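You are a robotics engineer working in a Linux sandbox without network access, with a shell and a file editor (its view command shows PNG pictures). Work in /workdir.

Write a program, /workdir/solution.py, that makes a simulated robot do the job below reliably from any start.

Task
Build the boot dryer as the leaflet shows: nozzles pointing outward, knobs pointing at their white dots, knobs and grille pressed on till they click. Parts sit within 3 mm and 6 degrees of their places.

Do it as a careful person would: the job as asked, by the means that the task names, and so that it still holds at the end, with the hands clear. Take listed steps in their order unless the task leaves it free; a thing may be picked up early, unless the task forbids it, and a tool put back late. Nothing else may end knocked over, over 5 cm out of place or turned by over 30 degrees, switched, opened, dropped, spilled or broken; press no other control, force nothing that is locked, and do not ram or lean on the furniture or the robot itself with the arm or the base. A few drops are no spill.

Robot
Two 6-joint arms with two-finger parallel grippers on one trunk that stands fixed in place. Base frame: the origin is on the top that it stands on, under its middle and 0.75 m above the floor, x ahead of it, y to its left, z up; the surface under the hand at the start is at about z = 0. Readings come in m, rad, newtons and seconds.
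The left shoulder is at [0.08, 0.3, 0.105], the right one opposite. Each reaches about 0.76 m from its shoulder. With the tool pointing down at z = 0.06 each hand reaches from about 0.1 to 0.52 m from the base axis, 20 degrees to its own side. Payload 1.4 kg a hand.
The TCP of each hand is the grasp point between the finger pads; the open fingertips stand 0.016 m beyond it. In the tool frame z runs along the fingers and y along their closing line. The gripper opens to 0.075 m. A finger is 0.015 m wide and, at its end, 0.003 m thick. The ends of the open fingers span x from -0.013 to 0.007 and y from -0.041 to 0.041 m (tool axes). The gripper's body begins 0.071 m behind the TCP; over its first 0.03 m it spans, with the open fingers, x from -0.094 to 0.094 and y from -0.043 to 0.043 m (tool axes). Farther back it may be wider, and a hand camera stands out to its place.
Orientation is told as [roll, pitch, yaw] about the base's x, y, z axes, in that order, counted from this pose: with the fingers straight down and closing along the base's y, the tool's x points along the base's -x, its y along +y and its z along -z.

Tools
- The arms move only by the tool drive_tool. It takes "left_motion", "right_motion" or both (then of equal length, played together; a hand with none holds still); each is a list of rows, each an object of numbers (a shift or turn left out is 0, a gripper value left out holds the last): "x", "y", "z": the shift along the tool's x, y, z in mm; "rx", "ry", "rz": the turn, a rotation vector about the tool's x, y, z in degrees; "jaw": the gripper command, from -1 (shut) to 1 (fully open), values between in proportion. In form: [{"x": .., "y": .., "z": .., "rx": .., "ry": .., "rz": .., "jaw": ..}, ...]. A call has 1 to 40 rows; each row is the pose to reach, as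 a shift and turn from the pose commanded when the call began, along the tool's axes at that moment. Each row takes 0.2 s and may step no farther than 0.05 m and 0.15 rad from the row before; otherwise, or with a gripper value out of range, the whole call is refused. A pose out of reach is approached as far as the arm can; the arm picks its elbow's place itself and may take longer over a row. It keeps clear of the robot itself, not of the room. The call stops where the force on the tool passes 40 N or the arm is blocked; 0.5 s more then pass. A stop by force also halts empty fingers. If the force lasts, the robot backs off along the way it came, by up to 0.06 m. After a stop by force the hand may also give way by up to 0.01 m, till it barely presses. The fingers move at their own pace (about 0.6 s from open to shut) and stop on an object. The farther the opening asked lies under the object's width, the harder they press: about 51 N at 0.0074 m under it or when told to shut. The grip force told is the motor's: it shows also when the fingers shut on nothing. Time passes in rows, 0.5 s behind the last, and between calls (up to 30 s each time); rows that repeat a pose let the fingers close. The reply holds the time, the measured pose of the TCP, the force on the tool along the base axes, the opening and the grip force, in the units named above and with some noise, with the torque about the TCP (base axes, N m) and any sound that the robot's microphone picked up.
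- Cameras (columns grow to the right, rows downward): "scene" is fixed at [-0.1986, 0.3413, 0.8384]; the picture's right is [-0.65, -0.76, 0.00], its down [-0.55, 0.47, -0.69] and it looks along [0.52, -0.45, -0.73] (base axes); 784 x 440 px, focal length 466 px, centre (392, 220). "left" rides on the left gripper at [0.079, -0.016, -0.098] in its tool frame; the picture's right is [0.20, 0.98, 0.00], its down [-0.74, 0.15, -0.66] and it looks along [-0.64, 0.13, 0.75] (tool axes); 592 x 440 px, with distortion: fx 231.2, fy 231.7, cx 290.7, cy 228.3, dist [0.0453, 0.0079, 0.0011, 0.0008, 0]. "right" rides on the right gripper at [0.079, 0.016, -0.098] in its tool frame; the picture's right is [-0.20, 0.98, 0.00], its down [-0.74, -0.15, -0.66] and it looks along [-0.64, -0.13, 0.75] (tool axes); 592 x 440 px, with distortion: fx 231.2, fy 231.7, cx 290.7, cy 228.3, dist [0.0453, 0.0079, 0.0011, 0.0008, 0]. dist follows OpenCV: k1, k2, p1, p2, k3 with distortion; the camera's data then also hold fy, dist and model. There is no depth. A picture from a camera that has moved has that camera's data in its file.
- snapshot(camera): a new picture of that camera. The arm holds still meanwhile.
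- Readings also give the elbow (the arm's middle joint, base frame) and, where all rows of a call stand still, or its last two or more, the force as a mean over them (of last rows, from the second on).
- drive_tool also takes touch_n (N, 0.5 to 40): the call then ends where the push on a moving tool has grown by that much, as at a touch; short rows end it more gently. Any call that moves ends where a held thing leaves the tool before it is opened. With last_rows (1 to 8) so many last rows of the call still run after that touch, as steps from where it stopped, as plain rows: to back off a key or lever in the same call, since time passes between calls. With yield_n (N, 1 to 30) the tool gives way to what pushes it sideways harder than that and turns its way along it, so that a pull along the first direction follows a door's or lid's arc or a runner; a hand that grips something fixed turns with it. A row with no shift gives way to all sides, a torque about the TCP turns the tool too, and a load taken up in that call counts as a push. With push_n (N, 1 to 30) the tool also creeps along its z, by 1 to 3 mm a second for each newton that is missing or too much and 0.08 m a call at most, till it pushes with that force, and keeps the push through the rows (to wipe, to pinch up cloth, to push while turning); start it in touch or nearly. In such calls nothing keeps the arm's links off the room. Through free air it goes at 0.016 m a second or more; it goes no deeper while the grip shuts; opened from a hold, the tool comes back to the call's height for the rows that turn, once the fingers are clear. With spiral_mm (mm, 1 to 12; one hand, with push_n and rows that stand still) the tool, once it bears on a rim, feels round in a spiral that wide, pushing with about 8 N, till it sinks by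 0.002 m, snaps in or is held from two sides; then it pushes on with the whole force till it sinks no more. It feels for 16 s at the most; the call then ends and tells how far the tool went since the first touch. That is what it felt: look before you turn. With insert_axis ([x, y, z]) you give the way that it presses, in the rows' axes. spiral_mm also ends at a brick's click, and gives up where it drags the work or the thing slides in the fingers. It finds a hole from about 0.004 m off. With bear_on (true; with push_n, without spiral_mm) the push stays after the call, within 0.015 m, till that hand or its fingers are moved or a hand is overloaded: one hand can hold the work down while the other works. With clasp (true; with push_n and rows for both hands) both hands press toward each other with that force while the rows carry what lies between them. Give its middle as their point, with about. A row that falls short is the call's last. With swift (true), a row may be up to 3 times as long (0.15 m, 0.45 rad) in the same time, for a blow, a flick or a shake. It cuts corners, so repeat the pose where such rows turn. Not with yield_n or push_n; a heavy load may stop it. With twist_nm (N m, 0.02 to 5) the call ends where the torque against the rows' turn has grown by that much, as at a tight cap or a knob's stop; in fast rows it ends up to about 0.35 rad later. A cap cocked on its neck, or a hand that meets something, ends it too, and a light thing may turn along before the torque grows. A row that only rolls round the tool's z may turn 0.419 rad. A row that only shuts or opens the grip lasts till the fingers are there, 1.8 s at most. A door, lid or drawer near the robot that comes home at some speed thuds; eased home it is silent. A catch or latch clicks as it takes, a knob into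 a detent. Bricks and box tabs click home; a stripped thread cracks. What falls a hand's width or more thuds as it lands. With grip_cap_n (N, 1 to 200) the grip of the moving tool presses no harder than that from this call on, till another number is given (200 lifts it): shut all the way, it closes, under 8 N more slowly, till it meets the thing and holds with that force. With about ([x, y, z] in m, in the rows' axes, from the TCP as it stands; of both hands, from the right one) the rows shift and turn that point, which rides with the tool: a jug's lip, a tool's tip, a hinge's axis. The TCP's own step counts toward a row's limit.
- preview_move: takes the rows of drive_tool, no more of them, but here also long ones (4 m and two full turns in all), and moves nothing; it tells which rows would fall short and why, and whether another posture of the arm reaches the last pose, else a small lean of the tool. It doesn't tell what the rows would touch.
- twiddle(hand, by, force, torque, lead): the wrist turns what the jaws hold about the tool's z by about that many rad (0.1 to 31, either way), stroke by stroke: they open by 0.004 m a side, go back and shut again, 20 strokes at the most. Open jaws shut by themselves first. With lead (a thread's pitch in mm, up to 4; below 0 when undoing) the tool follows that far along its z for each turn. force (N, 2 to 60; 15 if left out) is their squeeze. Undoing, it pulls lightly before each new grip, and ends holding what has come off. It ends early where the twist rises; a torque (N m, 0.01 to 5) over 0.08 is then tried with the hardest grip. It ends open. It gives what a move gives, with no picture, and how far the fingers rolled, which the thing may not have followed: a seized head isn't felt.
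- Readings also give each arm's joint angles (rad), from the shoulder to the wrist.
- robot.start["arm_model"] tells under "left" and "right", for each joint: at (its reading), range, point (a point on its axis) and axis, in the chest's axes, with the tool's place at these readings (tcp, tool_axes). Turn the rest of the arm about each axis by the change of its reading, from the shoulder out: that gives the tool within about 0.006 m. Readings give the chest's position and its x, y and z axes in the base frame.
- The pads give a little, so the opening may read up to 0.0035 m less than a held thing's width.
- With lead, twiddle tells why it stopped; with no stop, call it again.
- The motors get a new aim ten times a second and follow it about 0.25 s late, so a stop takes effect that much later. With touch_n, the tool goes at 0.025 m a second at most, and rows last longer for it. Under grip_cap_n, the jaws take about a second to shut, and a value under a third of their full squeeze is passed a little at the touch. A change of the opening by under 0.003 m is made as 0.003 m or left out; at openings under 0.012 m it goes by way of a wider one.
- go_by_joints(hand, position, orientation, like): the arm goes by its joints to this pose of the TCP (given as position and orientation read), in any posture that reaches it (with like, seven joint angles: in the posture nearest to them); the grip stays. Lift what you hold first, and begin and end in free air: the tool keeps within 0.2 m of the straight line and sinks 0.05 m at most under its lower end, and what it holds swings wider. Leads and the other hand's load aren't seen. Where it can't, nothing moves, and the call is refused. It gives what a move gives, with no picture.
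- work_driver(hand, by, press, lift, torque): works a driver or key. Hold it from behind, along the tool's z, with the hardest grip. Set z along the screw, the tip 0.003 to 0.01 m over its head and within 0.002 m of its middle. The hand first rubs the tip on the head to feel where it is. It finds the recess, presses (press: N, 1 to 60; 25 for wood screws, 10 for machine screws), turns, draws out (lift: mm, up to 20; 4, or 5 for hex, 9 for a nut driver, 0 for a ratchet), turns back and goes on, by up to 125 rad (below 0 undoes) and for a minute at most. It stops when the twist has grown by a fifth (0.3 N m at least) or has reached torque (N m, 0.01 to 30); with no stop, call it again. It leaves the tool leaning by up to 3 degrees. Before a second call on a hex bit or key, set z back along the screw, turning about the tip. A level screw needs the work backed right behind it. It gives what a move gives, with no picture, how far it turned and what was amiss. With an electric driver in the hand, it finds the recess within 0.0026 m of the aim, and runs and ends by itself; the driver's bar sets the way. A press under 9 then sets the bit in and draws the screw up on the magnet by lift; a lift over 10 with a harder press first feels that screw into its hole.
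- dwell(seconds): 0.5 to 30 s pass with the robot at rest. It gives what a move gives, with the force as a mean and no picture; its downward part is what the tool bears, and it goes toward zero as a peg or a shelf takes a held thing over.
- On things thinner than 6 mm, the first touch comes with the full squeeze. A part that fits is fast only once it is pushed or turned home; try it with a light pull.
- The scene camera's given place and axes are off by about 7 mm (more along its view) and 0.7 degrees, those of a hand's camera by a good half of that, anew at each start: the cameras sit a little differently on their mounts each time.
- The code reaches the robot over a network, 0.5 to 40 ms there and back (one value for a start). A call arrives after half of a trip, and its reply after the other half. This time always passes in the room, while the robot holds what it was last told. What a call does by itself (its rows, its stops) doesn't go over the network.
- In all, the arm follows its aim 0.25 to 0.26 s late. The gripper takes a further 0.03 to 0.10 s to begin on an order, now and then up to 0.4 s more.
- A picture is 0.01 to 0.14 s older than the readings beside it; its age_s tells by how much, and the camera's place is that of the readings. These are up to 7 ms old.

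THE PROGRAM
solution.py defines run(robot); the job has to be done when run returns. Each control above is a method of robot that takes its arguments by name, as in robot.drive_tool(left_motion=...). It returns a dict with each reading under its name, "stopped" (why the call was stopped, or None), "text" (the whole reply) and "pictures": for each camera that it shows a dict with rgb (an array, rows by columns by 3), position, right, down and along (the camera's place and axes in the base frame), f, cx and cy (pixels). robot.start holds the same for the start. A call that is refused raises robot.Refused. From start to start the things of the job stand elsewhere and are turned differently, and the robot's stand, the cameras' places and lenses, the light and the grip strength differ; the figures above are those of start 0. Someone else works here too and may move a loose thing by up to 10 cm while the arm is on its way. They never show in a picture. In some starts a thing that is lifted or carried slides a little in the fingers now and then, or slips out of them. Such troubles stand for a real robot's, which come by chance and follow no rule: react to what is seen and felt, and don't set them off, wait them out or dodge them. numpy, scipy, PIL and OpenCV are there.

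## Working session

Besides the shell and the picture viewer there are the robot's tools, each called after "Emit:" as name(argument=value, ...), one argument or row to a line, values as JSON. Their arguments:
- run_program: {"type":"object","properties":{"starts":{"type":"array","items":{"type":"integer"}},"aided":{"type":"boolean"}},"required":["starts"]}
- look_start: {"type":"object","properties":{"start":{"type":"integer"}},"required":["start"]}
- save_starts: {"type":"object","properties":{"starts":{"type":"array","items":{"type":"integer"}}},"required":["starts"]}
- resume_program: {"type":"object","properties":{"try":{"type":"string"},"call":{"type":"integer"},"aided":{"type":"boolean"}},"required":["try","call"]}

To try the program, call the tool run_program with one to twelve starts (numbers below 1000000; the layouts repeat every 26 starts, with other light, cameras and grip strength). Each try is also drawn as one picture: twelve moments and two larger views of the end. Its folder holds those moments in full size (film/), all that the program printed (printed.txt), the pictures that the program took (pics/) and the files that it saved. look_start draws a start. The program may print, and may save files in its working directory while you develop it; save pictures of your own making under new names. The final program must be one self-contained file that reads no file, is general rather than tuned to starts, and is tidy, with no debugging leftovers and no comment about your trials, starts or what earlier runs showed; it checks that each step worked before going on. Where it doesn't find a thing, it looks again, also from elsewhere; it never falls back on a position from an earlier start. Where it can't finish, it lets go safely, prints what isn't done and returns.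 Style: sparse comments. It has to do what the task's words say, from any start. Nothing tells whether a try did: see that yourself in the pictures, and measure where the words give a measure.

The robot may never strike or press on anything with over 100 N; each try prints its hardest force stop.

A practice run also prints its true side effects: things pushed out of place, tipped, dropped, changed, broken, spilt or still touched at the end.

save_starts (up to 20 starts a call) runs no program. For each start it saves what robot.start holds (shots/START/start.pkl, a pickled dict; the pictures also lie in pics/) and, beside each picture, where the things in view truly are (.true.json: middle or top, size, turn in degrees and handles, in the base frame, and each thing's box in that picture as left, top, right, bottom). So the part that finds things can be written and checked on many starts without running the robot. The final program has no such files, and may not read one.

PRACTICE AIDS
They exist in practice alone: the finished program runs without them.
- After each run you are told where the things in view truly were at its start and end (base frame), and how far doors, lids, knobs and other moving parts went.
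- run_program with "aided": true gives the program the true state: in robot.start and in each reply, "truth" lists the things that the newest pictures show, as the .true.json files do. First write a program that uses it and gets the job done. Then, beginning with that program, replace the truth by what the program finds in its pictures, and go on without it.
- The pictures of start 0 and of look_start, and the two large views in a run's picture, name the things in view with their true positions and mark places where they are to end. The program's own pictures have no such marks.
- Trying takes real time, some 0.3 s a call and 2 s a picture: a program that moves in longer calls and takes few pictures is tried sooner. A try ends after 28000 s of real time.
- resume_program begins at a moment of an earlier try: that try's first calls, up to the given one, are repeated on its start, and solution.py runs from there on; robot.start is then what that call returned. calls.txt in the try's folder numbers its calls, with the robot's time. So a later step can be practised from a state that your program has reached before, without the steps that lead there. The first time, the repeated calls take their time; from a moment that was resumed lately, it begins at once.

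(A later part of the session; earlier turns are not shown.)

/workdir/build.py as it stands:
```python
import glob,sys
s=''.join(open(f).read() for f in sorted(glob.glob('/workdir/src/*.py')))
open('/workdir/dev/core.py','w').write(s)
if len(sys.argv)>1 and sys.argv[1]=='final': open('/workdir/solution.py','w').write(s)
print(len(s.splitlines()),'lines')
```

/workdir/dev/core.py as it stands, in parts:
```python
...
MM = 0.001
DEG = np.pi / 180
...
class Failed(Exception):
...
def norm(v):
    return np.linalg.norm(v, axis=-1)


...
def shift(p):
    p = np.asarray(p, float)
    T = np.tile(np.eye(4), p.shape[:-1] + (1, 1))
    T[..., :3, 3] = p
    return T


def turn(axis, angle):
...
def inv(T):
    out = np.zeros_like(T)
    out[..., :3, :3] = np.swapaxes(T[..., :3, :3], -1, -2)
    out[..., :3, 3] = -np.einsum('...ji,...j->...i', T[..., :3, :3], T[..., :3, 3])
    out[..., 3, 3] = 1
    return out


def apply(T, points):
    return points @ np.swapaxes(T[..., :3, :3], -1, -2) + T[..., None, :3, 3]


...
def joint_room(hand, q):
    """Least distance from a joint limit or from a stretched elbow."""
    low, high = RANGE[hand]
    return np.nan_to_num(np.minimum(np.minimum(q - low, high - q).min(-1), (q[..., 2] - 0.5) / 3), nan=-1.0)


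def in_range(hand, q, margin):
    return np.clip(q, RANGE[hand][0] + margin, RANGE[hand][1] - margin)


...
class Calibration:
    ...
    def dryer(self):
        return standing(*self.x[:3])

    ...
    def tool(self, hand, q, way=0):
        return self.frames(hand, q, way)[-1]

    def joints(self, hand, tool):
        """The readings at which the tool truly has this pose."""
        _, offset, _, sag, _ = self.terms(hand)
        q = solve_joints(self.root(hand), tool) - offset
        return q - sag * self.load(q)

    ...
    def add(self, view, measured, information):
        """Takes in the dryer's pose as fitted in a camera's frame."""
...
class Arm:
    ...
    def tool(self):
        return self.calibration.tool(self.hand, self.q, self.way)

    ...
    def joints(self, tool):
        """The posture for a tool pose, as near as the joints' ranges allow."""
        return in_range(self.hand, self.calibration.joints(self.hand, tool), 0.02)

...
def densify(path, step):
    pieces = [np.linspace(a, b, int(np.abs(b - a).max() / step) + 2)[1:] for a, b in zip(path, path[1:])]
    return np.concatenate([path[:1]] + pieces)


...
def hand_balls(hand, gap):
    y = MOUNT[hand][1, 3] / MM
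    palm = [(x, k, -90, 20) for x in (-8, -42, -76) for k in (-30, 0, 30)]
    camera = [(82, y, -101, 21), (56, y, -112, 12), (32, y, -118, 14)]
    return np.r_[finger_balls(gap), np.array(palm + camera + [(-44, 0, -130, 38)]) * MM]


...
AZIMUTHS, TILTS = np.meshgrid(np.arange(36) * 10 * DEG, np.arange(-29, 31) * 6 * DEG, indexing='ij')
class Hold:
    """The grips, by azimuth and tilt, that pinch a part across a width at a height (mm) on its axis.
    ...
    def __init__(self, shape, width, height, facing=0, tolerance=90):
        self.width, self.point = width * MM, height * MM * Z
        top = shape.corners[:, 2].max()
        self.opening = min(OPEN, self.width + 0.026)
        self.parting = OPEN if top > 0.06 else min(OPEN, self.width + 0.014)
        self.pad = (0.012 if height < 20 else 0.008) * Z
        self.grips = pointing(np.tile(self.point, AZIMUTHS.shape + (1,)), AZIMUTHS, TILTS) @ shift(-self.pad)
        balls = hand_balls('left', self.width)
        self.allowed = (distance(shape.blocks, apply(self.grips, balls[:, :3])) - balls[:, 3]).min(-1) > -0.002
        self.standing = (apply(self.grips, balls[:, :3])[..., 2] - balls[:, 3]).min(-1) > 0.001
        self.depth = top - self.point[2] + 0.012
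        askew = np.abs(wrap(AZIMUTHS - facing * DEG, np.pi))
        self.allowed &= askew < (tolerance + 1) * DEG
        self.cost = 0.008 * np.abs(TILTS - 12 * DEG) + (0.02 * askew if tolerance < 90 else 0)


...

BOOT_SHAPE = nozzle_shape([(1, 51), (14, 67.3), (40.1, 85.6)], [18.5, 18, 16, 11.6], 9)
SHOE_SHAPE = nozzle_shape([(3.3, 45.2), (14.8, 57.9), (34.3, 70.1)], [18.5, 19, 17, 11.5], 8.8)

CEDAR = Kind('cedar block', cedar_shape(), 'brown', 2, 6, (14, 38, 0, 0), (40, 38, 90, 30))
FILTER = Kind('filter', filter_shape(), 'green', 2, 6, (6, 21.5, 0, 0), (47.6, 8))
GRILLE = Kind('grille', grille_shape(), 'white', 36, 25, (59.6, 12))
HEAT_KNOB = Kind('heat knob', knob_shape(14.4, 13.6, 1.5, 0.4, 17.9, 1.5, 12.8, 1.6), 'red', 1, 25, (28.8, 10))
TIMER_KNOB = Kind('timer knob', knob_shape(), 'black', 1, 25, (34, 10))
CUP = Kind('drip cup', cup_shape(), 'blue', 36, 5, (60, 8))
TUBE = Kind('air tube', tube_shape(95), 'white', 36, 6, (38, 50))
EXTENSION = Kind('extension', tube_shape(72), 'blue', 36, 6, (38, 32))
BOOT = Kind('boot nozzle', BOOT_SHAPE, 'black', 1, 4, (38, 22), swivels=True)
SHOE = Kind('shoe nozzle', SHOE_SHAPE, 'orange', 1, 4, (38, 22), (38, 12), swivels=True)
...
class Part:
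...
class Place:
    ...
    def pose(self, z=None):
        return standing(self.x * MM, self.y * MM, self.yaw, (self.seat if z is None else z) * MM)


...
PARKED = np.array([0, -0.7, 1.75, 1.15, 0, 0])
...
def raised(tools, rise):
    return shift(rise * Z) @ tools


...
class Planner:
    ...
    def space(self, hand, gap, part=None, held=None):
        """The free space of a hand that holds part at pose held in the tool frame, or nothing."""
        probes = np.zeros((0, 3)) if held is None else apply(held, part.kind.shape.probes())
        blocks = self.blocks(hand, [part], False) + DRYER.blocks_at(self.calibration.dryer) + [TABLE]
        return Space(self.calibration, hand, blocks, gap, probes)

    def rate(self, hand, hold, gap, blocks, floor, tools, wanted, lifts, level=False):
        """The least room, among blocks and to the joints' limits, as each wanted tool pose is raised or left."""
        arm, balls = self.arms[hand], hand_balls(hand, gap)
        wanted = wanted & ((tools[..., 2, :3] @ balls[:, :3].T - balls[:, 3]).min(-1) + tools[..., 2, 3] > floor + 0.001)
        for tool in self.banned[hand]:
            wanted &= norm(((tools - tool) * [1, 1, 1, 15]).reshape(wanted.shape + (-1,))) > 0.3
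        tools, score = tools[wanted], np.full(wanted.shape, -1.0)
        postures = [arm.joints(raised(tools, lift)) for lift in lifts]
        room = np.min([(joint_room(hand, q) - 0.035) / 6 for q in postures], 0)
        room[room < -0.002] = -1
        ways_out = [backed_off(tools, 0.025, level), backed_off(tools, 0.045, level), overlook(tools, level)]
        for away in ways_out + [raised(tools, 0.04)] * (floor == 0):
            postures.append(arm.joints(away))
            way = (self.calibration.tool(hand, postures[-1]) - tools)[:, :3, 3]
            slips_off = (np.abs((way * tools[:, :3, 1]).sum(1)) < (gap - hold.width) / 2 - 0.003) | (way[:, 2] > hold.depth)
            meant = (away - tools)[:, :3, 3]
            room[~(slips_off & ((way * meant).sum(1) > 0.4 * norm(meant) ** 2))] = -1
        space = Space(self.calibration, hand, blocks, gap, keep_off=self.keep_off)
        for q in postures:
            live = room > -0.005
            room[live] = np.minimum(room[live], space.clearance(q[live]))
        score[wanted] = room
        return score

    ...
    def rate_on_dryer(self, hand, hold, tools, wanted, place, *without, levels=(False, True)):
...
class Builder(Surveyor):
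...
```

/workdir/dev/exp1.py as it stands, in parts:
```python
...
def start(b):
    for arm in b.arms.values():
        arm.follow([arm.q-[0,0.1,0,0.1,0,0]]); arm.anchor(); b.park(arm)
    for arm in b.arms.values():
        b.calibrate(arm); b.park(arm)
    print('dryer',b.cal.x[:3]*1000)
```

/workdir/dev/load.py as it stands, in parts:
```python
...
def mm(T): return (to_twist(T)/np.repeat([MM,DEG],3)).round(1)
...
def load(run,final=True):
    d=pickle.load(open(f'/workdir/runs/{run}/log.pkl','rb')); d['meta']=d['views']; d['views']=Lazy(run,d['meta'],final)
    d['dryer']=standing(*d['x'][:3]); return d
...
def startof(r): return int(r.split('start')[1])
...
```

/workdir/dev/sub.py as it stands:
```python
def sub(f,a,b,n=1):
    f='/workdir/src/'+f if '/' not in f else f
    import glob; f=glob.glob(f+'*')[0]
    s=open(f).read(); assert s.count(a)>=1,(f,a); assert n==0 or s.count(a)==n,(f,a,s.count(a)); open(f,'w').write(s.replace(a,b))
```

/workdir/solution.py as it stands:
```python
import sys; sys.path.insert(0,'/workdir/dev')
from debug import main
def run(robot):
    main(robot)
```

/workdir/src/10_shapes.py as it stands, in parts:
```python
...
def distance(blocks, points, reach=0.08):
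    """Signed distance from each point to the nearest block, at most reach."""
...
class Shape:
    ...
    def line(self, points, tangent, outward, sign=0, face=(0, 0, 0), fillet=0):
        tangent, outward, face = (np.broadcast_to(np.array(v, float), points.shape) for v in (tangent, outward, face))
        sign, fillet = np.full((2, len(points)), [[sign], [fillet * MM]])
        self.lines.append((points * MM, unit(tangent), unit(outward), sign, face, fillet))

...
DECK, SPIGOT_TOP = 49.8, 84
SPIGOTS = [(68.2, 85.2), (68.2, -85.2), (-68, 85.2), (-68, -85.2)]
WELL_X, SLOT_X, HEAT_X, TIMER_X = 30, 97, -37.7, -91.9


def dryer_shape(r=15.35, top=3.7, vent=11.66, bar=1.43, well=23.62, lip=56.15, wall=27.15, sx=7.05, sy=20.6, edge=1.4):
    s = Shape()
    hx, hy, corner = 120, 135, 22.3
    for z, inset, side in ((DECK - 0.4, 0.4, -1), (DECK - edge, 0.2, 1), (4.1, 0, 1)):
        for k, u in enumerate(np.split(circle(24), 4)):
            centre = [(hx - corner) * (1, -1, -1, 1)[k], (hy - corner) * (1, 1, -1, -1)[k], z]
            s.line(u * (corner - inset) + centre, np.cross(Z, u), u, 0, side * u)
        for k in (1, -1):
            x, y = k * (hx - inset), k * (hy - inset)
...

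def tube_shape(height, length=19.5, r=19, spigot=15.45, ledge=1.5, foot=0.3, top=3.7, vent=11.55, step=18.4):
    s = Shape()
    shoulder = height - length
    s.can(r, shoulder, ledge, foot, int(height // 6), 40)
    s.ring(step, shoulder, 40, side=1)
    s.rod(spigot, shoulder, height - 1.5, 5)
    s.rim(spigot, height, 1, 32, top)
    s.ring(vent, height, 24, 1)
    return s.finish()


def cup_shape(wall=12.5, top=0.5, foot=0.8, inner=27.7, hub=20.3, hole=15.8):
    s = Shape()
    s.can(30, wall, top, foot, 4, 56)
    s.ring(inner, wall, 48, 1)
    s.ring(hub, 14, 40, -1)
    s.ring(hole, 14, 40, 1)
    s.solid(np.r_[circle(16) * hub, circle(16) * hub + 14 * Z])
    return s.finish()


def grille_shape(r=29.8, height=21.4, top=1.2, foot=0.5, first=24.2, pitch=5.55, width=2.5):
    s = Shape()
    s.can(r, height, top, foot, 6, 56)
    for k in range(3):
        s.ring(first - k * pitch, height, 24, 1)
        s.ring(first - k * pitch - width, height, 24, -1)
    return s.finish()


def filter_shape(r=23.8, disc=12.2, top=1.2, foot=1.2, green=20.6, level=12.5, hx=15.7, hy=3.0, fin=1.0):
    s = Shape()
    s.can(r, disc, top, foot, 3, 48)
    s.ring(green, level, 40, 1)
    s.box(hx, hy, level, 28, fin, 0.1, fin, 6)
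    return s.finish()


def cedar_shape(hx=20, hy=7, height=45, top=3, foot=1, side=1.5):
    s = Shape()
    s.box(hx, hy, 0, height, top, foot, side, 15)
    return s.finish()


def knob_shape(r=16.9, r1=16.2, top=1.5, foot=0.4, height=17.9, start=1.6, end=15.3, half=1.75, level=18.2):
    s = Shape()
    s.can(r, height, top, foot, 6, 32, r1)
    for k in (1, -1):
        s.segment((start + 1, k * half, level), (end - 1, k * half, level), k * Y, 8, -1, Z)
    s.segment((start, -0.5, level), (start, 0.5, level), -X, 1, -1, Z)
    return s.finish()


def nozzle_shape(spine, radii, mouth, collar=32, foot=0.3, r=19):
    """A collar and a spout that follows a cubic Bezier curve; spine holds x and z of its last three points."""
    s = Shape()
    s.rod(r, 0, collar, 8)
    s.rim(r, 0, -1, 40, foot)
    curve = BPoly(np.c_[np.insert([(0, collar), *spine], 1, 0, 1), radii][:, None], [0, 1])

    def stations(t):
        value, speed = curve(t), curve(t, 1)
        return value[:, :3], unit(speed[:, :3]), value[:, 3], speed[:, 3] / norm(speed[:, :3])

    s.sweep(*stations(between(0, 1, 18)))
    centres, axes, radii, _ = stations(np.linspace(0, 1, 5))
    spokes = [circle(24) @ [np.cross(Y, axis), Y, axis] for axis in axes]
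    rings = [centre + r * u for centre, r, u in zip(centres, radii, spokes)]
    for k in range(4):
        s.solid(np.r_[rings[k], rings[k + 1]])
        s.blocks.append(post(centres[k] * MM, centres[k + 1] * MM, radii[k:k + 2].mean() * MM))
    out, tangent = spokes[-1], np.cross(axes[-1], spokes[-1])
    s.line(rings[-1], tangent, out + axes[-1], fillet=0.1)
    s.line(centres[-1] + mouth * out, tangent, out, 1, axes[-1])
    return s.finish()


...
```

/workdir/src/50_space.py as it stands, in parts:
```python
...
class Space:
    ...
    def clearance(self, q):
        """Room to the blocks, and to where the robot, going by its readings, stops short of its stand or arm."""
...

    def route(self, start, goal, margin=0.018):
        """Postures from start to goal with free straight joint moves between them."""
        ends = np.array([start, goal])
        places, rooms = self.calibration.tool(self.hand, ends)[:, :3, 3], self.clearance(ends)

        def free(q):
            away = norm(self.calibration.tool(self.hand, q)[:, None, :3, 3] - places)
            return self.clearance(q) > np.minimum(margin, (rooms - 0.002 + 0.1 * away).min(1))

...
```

```bash
cd /workdir/dev; cat > x.py <<'E'
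from sub import sub
s=open('/workdir/src/10_shapes.py').read()
import re
for a,b in (("r=15.35, top=3.7, vent=11.66, bar=1.43, well=23.62, lip=56.15, wall=27.15, sx=7.05, sy=20.6, edge=1.4","r=15.3, vent=11.65, bar=1.2, well=24.25, lip=55.85, wall=26.9, sx=7.45, sy=20.8, edge=1.05"),
 ("hx=20, hy=7, height=45, top=3, foot=1, side=1.5","hx=20, hy=6.85, height=45, top=2.7, foot=1, side=0.1"),
 ("r=23.8, disc=12.2, top=1.2, foot=1.2, green=20.6, level=12.5, hx=15.7, hy=3.0, fin=1.0","r=23.9, disc=12.4, top=0.5, foot=2.8, green=20.8, level=12.2, hx=16, hy=3, fin=1"),
 ("r=29.8, height=21.4, top=1.2, foot=0.5, first=24.2, pitch=5.55, width=2.5","r=29.87, height=21.6, top=2.5, foot=0.4, first=24.15, pitch=5.51, width=2.54"),
 ("r=16.9, r1=16.2, top=1.5, foot=0.4, height=17.9, start=1.6, end=15.3, half=1.75, level=18.2","r, r1, end, top=2.6, foot=0.2, height=18.5, start=1.6, half=1.75, level=18.2"),
 ("wall=12.5, top=0.5, foot=0.8, inner=27.7, hub=20.3, hole=15.8","wall=12.9, top=0.1, foot=1.4, inner=27.7, hub=20.16, hole=15.8"),
 ("height, length=19.5, r=19, spigot=15.45, ledge=1.5, foot=0.3, top=3.7, vent=11.55, step=18.4","height, r, step, length=19.85, spigot=15.45, ledge=1.1, foot=0.1, top=3.7, vent=11.55"),
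 ("spine, radii, mouth, collar=32, foot=0.3, r=19","spine, mouth, radii=(18.45, 17.2, 20.05, 11.27), collar=32, foot=0.3, r=18.72"),
 ("    s.line(centres[-1] + mouth * out, tangent, out, 1, axes[-1])\n","    if mouth:\n        s.line(centres[-1] + mouth * out, tangent, out, 1, axes[-1])\n"),
 ("= 30, 97, -37.7","= 30.1, 97, -37.7")):
    assert a in s,a; s=s.replace(a,b)
open('/workdir/src/10_shapes.py','w').write(s)
sub('60',"[(1, 51), (14, 67.3), (40.1, 85.6)], [18.5, 18, 16, 11.6], 9","[(3.37, 51), (11.1, 63.5), (40.05, 86.05)], 0")
sub('60',"[(3.3, 45.2), (14.8, 57.9), (34.3, 70.1)], [18.5, 19, 17, 11.5], 8.8","[(3.53, 45.2), (9.3, 53.4), (34.4, 69.7)], 8.8")
sub('60',"knob_shape(14.4, 13.6, 1.5, 0.4, 17.9, 1.5, 12.8, 1.6)","knob_shape(14.3, 13.2, 12.8)")
sub('60',"knob_shape()","knob_shape(16.9, 16.1, 15.3)")
sub('60',"tube_shape(95)","tube_shape(94.7, 19.1, 18.2)"); sub('60',"tube_shape(72)","tube_shape(72, 18.8, 18.7)")
sub('60',"(6, 21.5, 0, 0)","(6, 19.9, 0, 0)")
E
python3 x.py; cd ..; python3 build.py; cd dev; cat > t26.py <<'E'
from load import *
def state(r):
    d=load(r,False); st=pickle.load(open(f'/workdir/shots/{startof(r)%26}/start.pkl','rb'))
    s=Builder(SimpleNamespace(start=st)); s.calibration.x=d['x']; s.calibration.cov=d['cov']; s.leaflet=d['leaflet']; s.bounds=d['bounds']; s.room=d['room']
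    for a in s.arms.values(): a.q=PARKED.copy()
    return s,d
if __name__=='__main__':
  for r,n,step,k,hi,yaw in (('016_start18',43,0,1,0,0),('016_start18',48,0,1,0,0),('016_start18',53,0,1,0,0),('016_start5',33,0,0,0,0),('016_start5',56,0,0,1,0)):
    s,d=state(r); e=d['meta'][n]; held=e['mount']@e['notes'][0][1]; place=s.steps[step][k]; hold=place.kind.holds[hi]
    tools=s.calibration.dryer@place.pose()@turn(2,[0,np.pi])@inv(held)
    balls=hand_balls(e['camera'],hold.parting)
    print(r,n,s.rate_on_dryer(e['camera'],hold,tools,True,place)*1000,'floor',((tools[..., 2, :3] @ balls[:, :3].T - balls[:, 3]).min(-1) + tools[..., 2, 3])*1000-DECK,joint_room(e['camera'],s.calibration.joints(e['camera'],tools)),mm(inv(held)),tools[:,2,:3].round(2))
E
python3 t26.py
```

```text
2083 lines
016_start18 43 [-1000. -1000.] floor [0.7 0.7] [ 0.4 -0.2] [   1.6    0.1   29.2 -178.9   -0.2   18.7] [[-0.2 -0.  -1. ]
 [-0.2 -0.  -1. ]]
016_start18 48 [-1000. -1000.] floor [0.8 0.8] [ 0.4 -0.2] [  3.9   0.1  29.2 179.1   1.5 -17.8] [[-0.2 -0.  -1. ]
 [-0.2 -0.  -1. ]]
016_start18 53 [   26. -1000.] floor [2.3 2.3] [ 0.4 -0.2] [   1.6   -0.    30.9 -178.6    0.1   18.3] [[-0.2 -0.  -1. ]
 [-0.2 -0.  -1. ]]
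016_start5 33 [   16.3 -1000. ] floor [4.3 4.3] [ 0.2 -1. ] [ -2.4  -1.1  41.8   0.7 145.3  -0.4] [[-0.6 -0.  -0.8]
 [-0.6 -0.  -0.8]]
016_start5 56 [-1000. -1000.] floor [-0.5 -0.5] [ 0.3 -1. ] [ -1.4   7.7  43.7  95.8  96.6 -46.4] [[-0.8  0.  -0.6]
 [-0.8  0.  -0.6]]
```

```bash
cd /workdir/dev; cat > x.py <<'E'
from sub import sub
s=open('/workdir/src/50_space.py').read()
a=s.index('    def route(')
s=s[:a]+'''    def route(self, start, goal):
        """Postures from start to goal with free straight joint moves between them."""
        ends = np.array([start, goal])
        tools, rooms = self.calibration.tool(self.hand, ends), self.clearance(ends)
        lifted = self.calibration.joints(self.hand, shift(np.linspace(0, 0.2, 9)[:, None, None] * Z) @ tools)
        lifted = in_range(self.hand, np.where(np.isnan(lifted), ends, lifted), 0.05)
        rng = np.random.default_rng(0)

        def free(q):
            away = norm(self.calibration.tool(self.hand, q)[:, None, :3, 3] - tools[:, :3, 3])
            return self.clearance(q) > np.minimum(margin, (rooms - 0.002 + 0.1 * away).min(1))

        for margin, count in ((0.018, 0), (0.018, 100), (0.014, 250), (0.008, 400)):
            a, b = (lifted[rng.integers(0, 9, 5 * count), k] for k in (0, 1))
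            vias = a + (b - a) * rng.uniform(-0.3, 1.3, (len(a), 1)).clip(0, 1)
            vias += rng.normal([0, -0.2, 0, -0.1, 0, 0], [0.3, 0.4, 0.4, 0.4, 0.4, 0.5], a.shape) * rng.random((len(a), 1))
            vias = np.r_[lifted[1:].reshape(-1, 6), vias[joint_room(self.hand, vias) > 0.04]]
            path = shortest_way(np.r_[ends, vias[free(vias)][:count]], free)
            if path is not None:
                return path
        raise Failed('there is no free path')


def shortest_way(nodes, free):
    """The nodes on the way from the first to the second, testing only the links that would be used."""
    cost = norm((nodes[:, None] - nodes) * [1, 1, 0.8, 0.5, 0.4, 0.25]) + 0.05
    checked = set()
    for _ in range(4 * len(nodes)):
        before = dijkstra(cost, indices=1, return_predecessors=True)[1]
        if before[0] < 0:
            break
        path = [0]
        while path[-1] != 1:
            path.append(before[path[-1]])
        links = set(zip(path, path[1:]))
        for a, b in links - checked:
            if free(densify(nodes[[a, b]], 0.03)).all():
                checked.add((a, b))
            else:
                cost[a, b] = cost[b, a] = np.inf
        if links <= checked:
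            return nodes[path[1:]]
    return None
'''
open('/workdir/src/50_space.py','w').write(s)
sub('65',"""        wanted = wanted & ((tools[..., 2, :3] @ balls[:, :3].T - balls[:, 3]).min(-1) + tools[..., 2, 3] > floor + 0.001)
""","""        height = (tools[..., 2, :3] @ balls[:, :3].T - balls[:, 3]).min(-1) + tools[..., 2, 3] - floor
        wanted = wanted & (height > -0.002)
""")
sub('65',"""        room[room < -0.002] = -1
""","""        room[room < -0.002] = -1
        room = np.minimum(room, np.maximum(1.5 * height, 6 * height - 0.006)[wanted])
""")
sub('60',"""        self.allowed = (distance(shape.blocks, apply(self.grips, balls[:, :3])) - balls[:, 3]).min(-1) > -0.002
""","""        room = distance(shape.blocks, apply(self.grips, balls[:, :3])) - balls[:, 3]
        self.allowed = (room > np.where(balls[:, 2] < -0.07, 0.013, -0.002)).all(-1)
""")
sub('60',"self.width, self.point = width * MM, height * MM * Z","self.width, self.point = width * MM, np.array([shape.spine(height), 0, height]) * MM") if 0 else 0
E
python3 x.py; cd ..; python3 build.py; cd dev; cat > t27.py <<'E'
from t26 import *
import time
s,d=state('016_start18'); s.parts=[Part(KINDS[n],T) for n,T,_ in d['parts']]
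for n in (223,228,233):
    e=d['meta'][n]; held=e['mount']@e['notes'][0][1]; place=s.steps[-1][1]; part=[p for p,(_,_,pl) in zip(s.parts,d['parts']) if not pl][0]
    arm=s.arms['left']; over=raised(s.calibration.dryer@place.pose()@inv(held),0.036)
    sp=s.space('left',0.038,part,held); t=time.time(); g=arm.joints(over)
    print(sp.clearance(np.array([e['q'],g]))*1000)
    try: r=sp.route(e['q'],g); print(len(r),time.time()-t,s.calibration.tool('left',r)[:,:3,3]*1000,sp.clearance(densify(np.r_[[e['q']],r],0.2))*1000)
    except Failed: print('failed',time.time()-t)
for h in (22,30,36,40,44):
    H=Hold(BOOT.shape,36,h); print(h,[f'{az*10}:'+','.join(str(int(round(t/DEG))) for t in TILTS[az][H.allowed[az]&(TILTS[az]>-1)&(TILTS[az]<1.7)][[0,-1]])+'/'+str((H.allowed[az]&(TILTS[az]>-1)&(TILTS[az]<1.7)).sum()) for az in (0,3,6,9,12,15,18) if (H.allowed[az]&(TILTS[az]>-1)&(TILTS[az]<1.7)).any()])
for H in SHOE.holds: print([f'{az*10}:'+','.join(str(int(round(t/DEG))) for t in TILTS[az][H.allowed[az]&(TILTS[az]>-1)&(TILTS[az]<1.7)][[0,-1]])+'/'+str((H.allowed[az]&(TILTS[az]>-1)&(TILTS[az]<1.7)).sum()) for az in (0,3,6,9,12,15,18) if (H.allowed[az]&(TILTS[az]>-1)&(TILTS[az]<1.7)).any()])
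E
python3 t27.py
```

```text
2096 lines
[26.  17.4]
failed 70.49995350837708
[26.  17.4]
3 6.586596727371216 [[272.  255.9 211.3]
 [268.5  85.8 278.2]
 [243.5   4.8 197.3]] [26.  26.  26.  26.  26.  24.9 26.  26.  26.  26.  17.4]
[26.  17.4]
failed 70.33874773979187
22 ['0:-54,96/15', '30:-54,96/10', '60:-54,96/8', '90:-54,96/8', '120:-54,96/8', '150:-54,96/11', '180:-54,96/17']
30 ['0:-54,96/18', '30:-54,96/9', '60:-54,96/3', '90:-54,-54/1', '120:-54,-42/3', '150:-54,96/9', '180:-54,96/19']
36 ['0:-54,96/23', '30:66,96/6', '150:-54,-18/7', '180:-54,96/23']
40 ['0:-54,96/26', '30:90,96/2', '150:-54,-24/6', '180:-54,96/26']
44 ['0:-54,96/26', '180:-54,96/26']
['0:-54,96/26', '30:-54,96/10', '60:-54,96/6', '90:-54,96/5', '120:-54,96/6', '150:-54,96/11', '180:-54,96/26']
['0:-54,96/22', '30:-54,96/12', '60:-54,96/10', '90:-54,96/10', '120:-54,96/10', '150:-54,96/12', '180:-54,96/22']
```

```bash
cd /workdir; ls; wc -l src/*.py dev/src/*.py 2>/dev/null
```

```text
build.py
d1
dev
pics
runs
shots
solution.py
src
start0
v
   173 src/00_head.py
   283 src/10_shapes.py
   219 src/20_vision.py
   118 src/30_calibration.py
   144 src/40_arm.py
    97 src/50_space.py
   111 src/60_parts.py
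   263 src/65_scene.py
   127 src/70_finding.py
   243 src/80_survey.py
   318 src/90_builder.py
  2096 total
```

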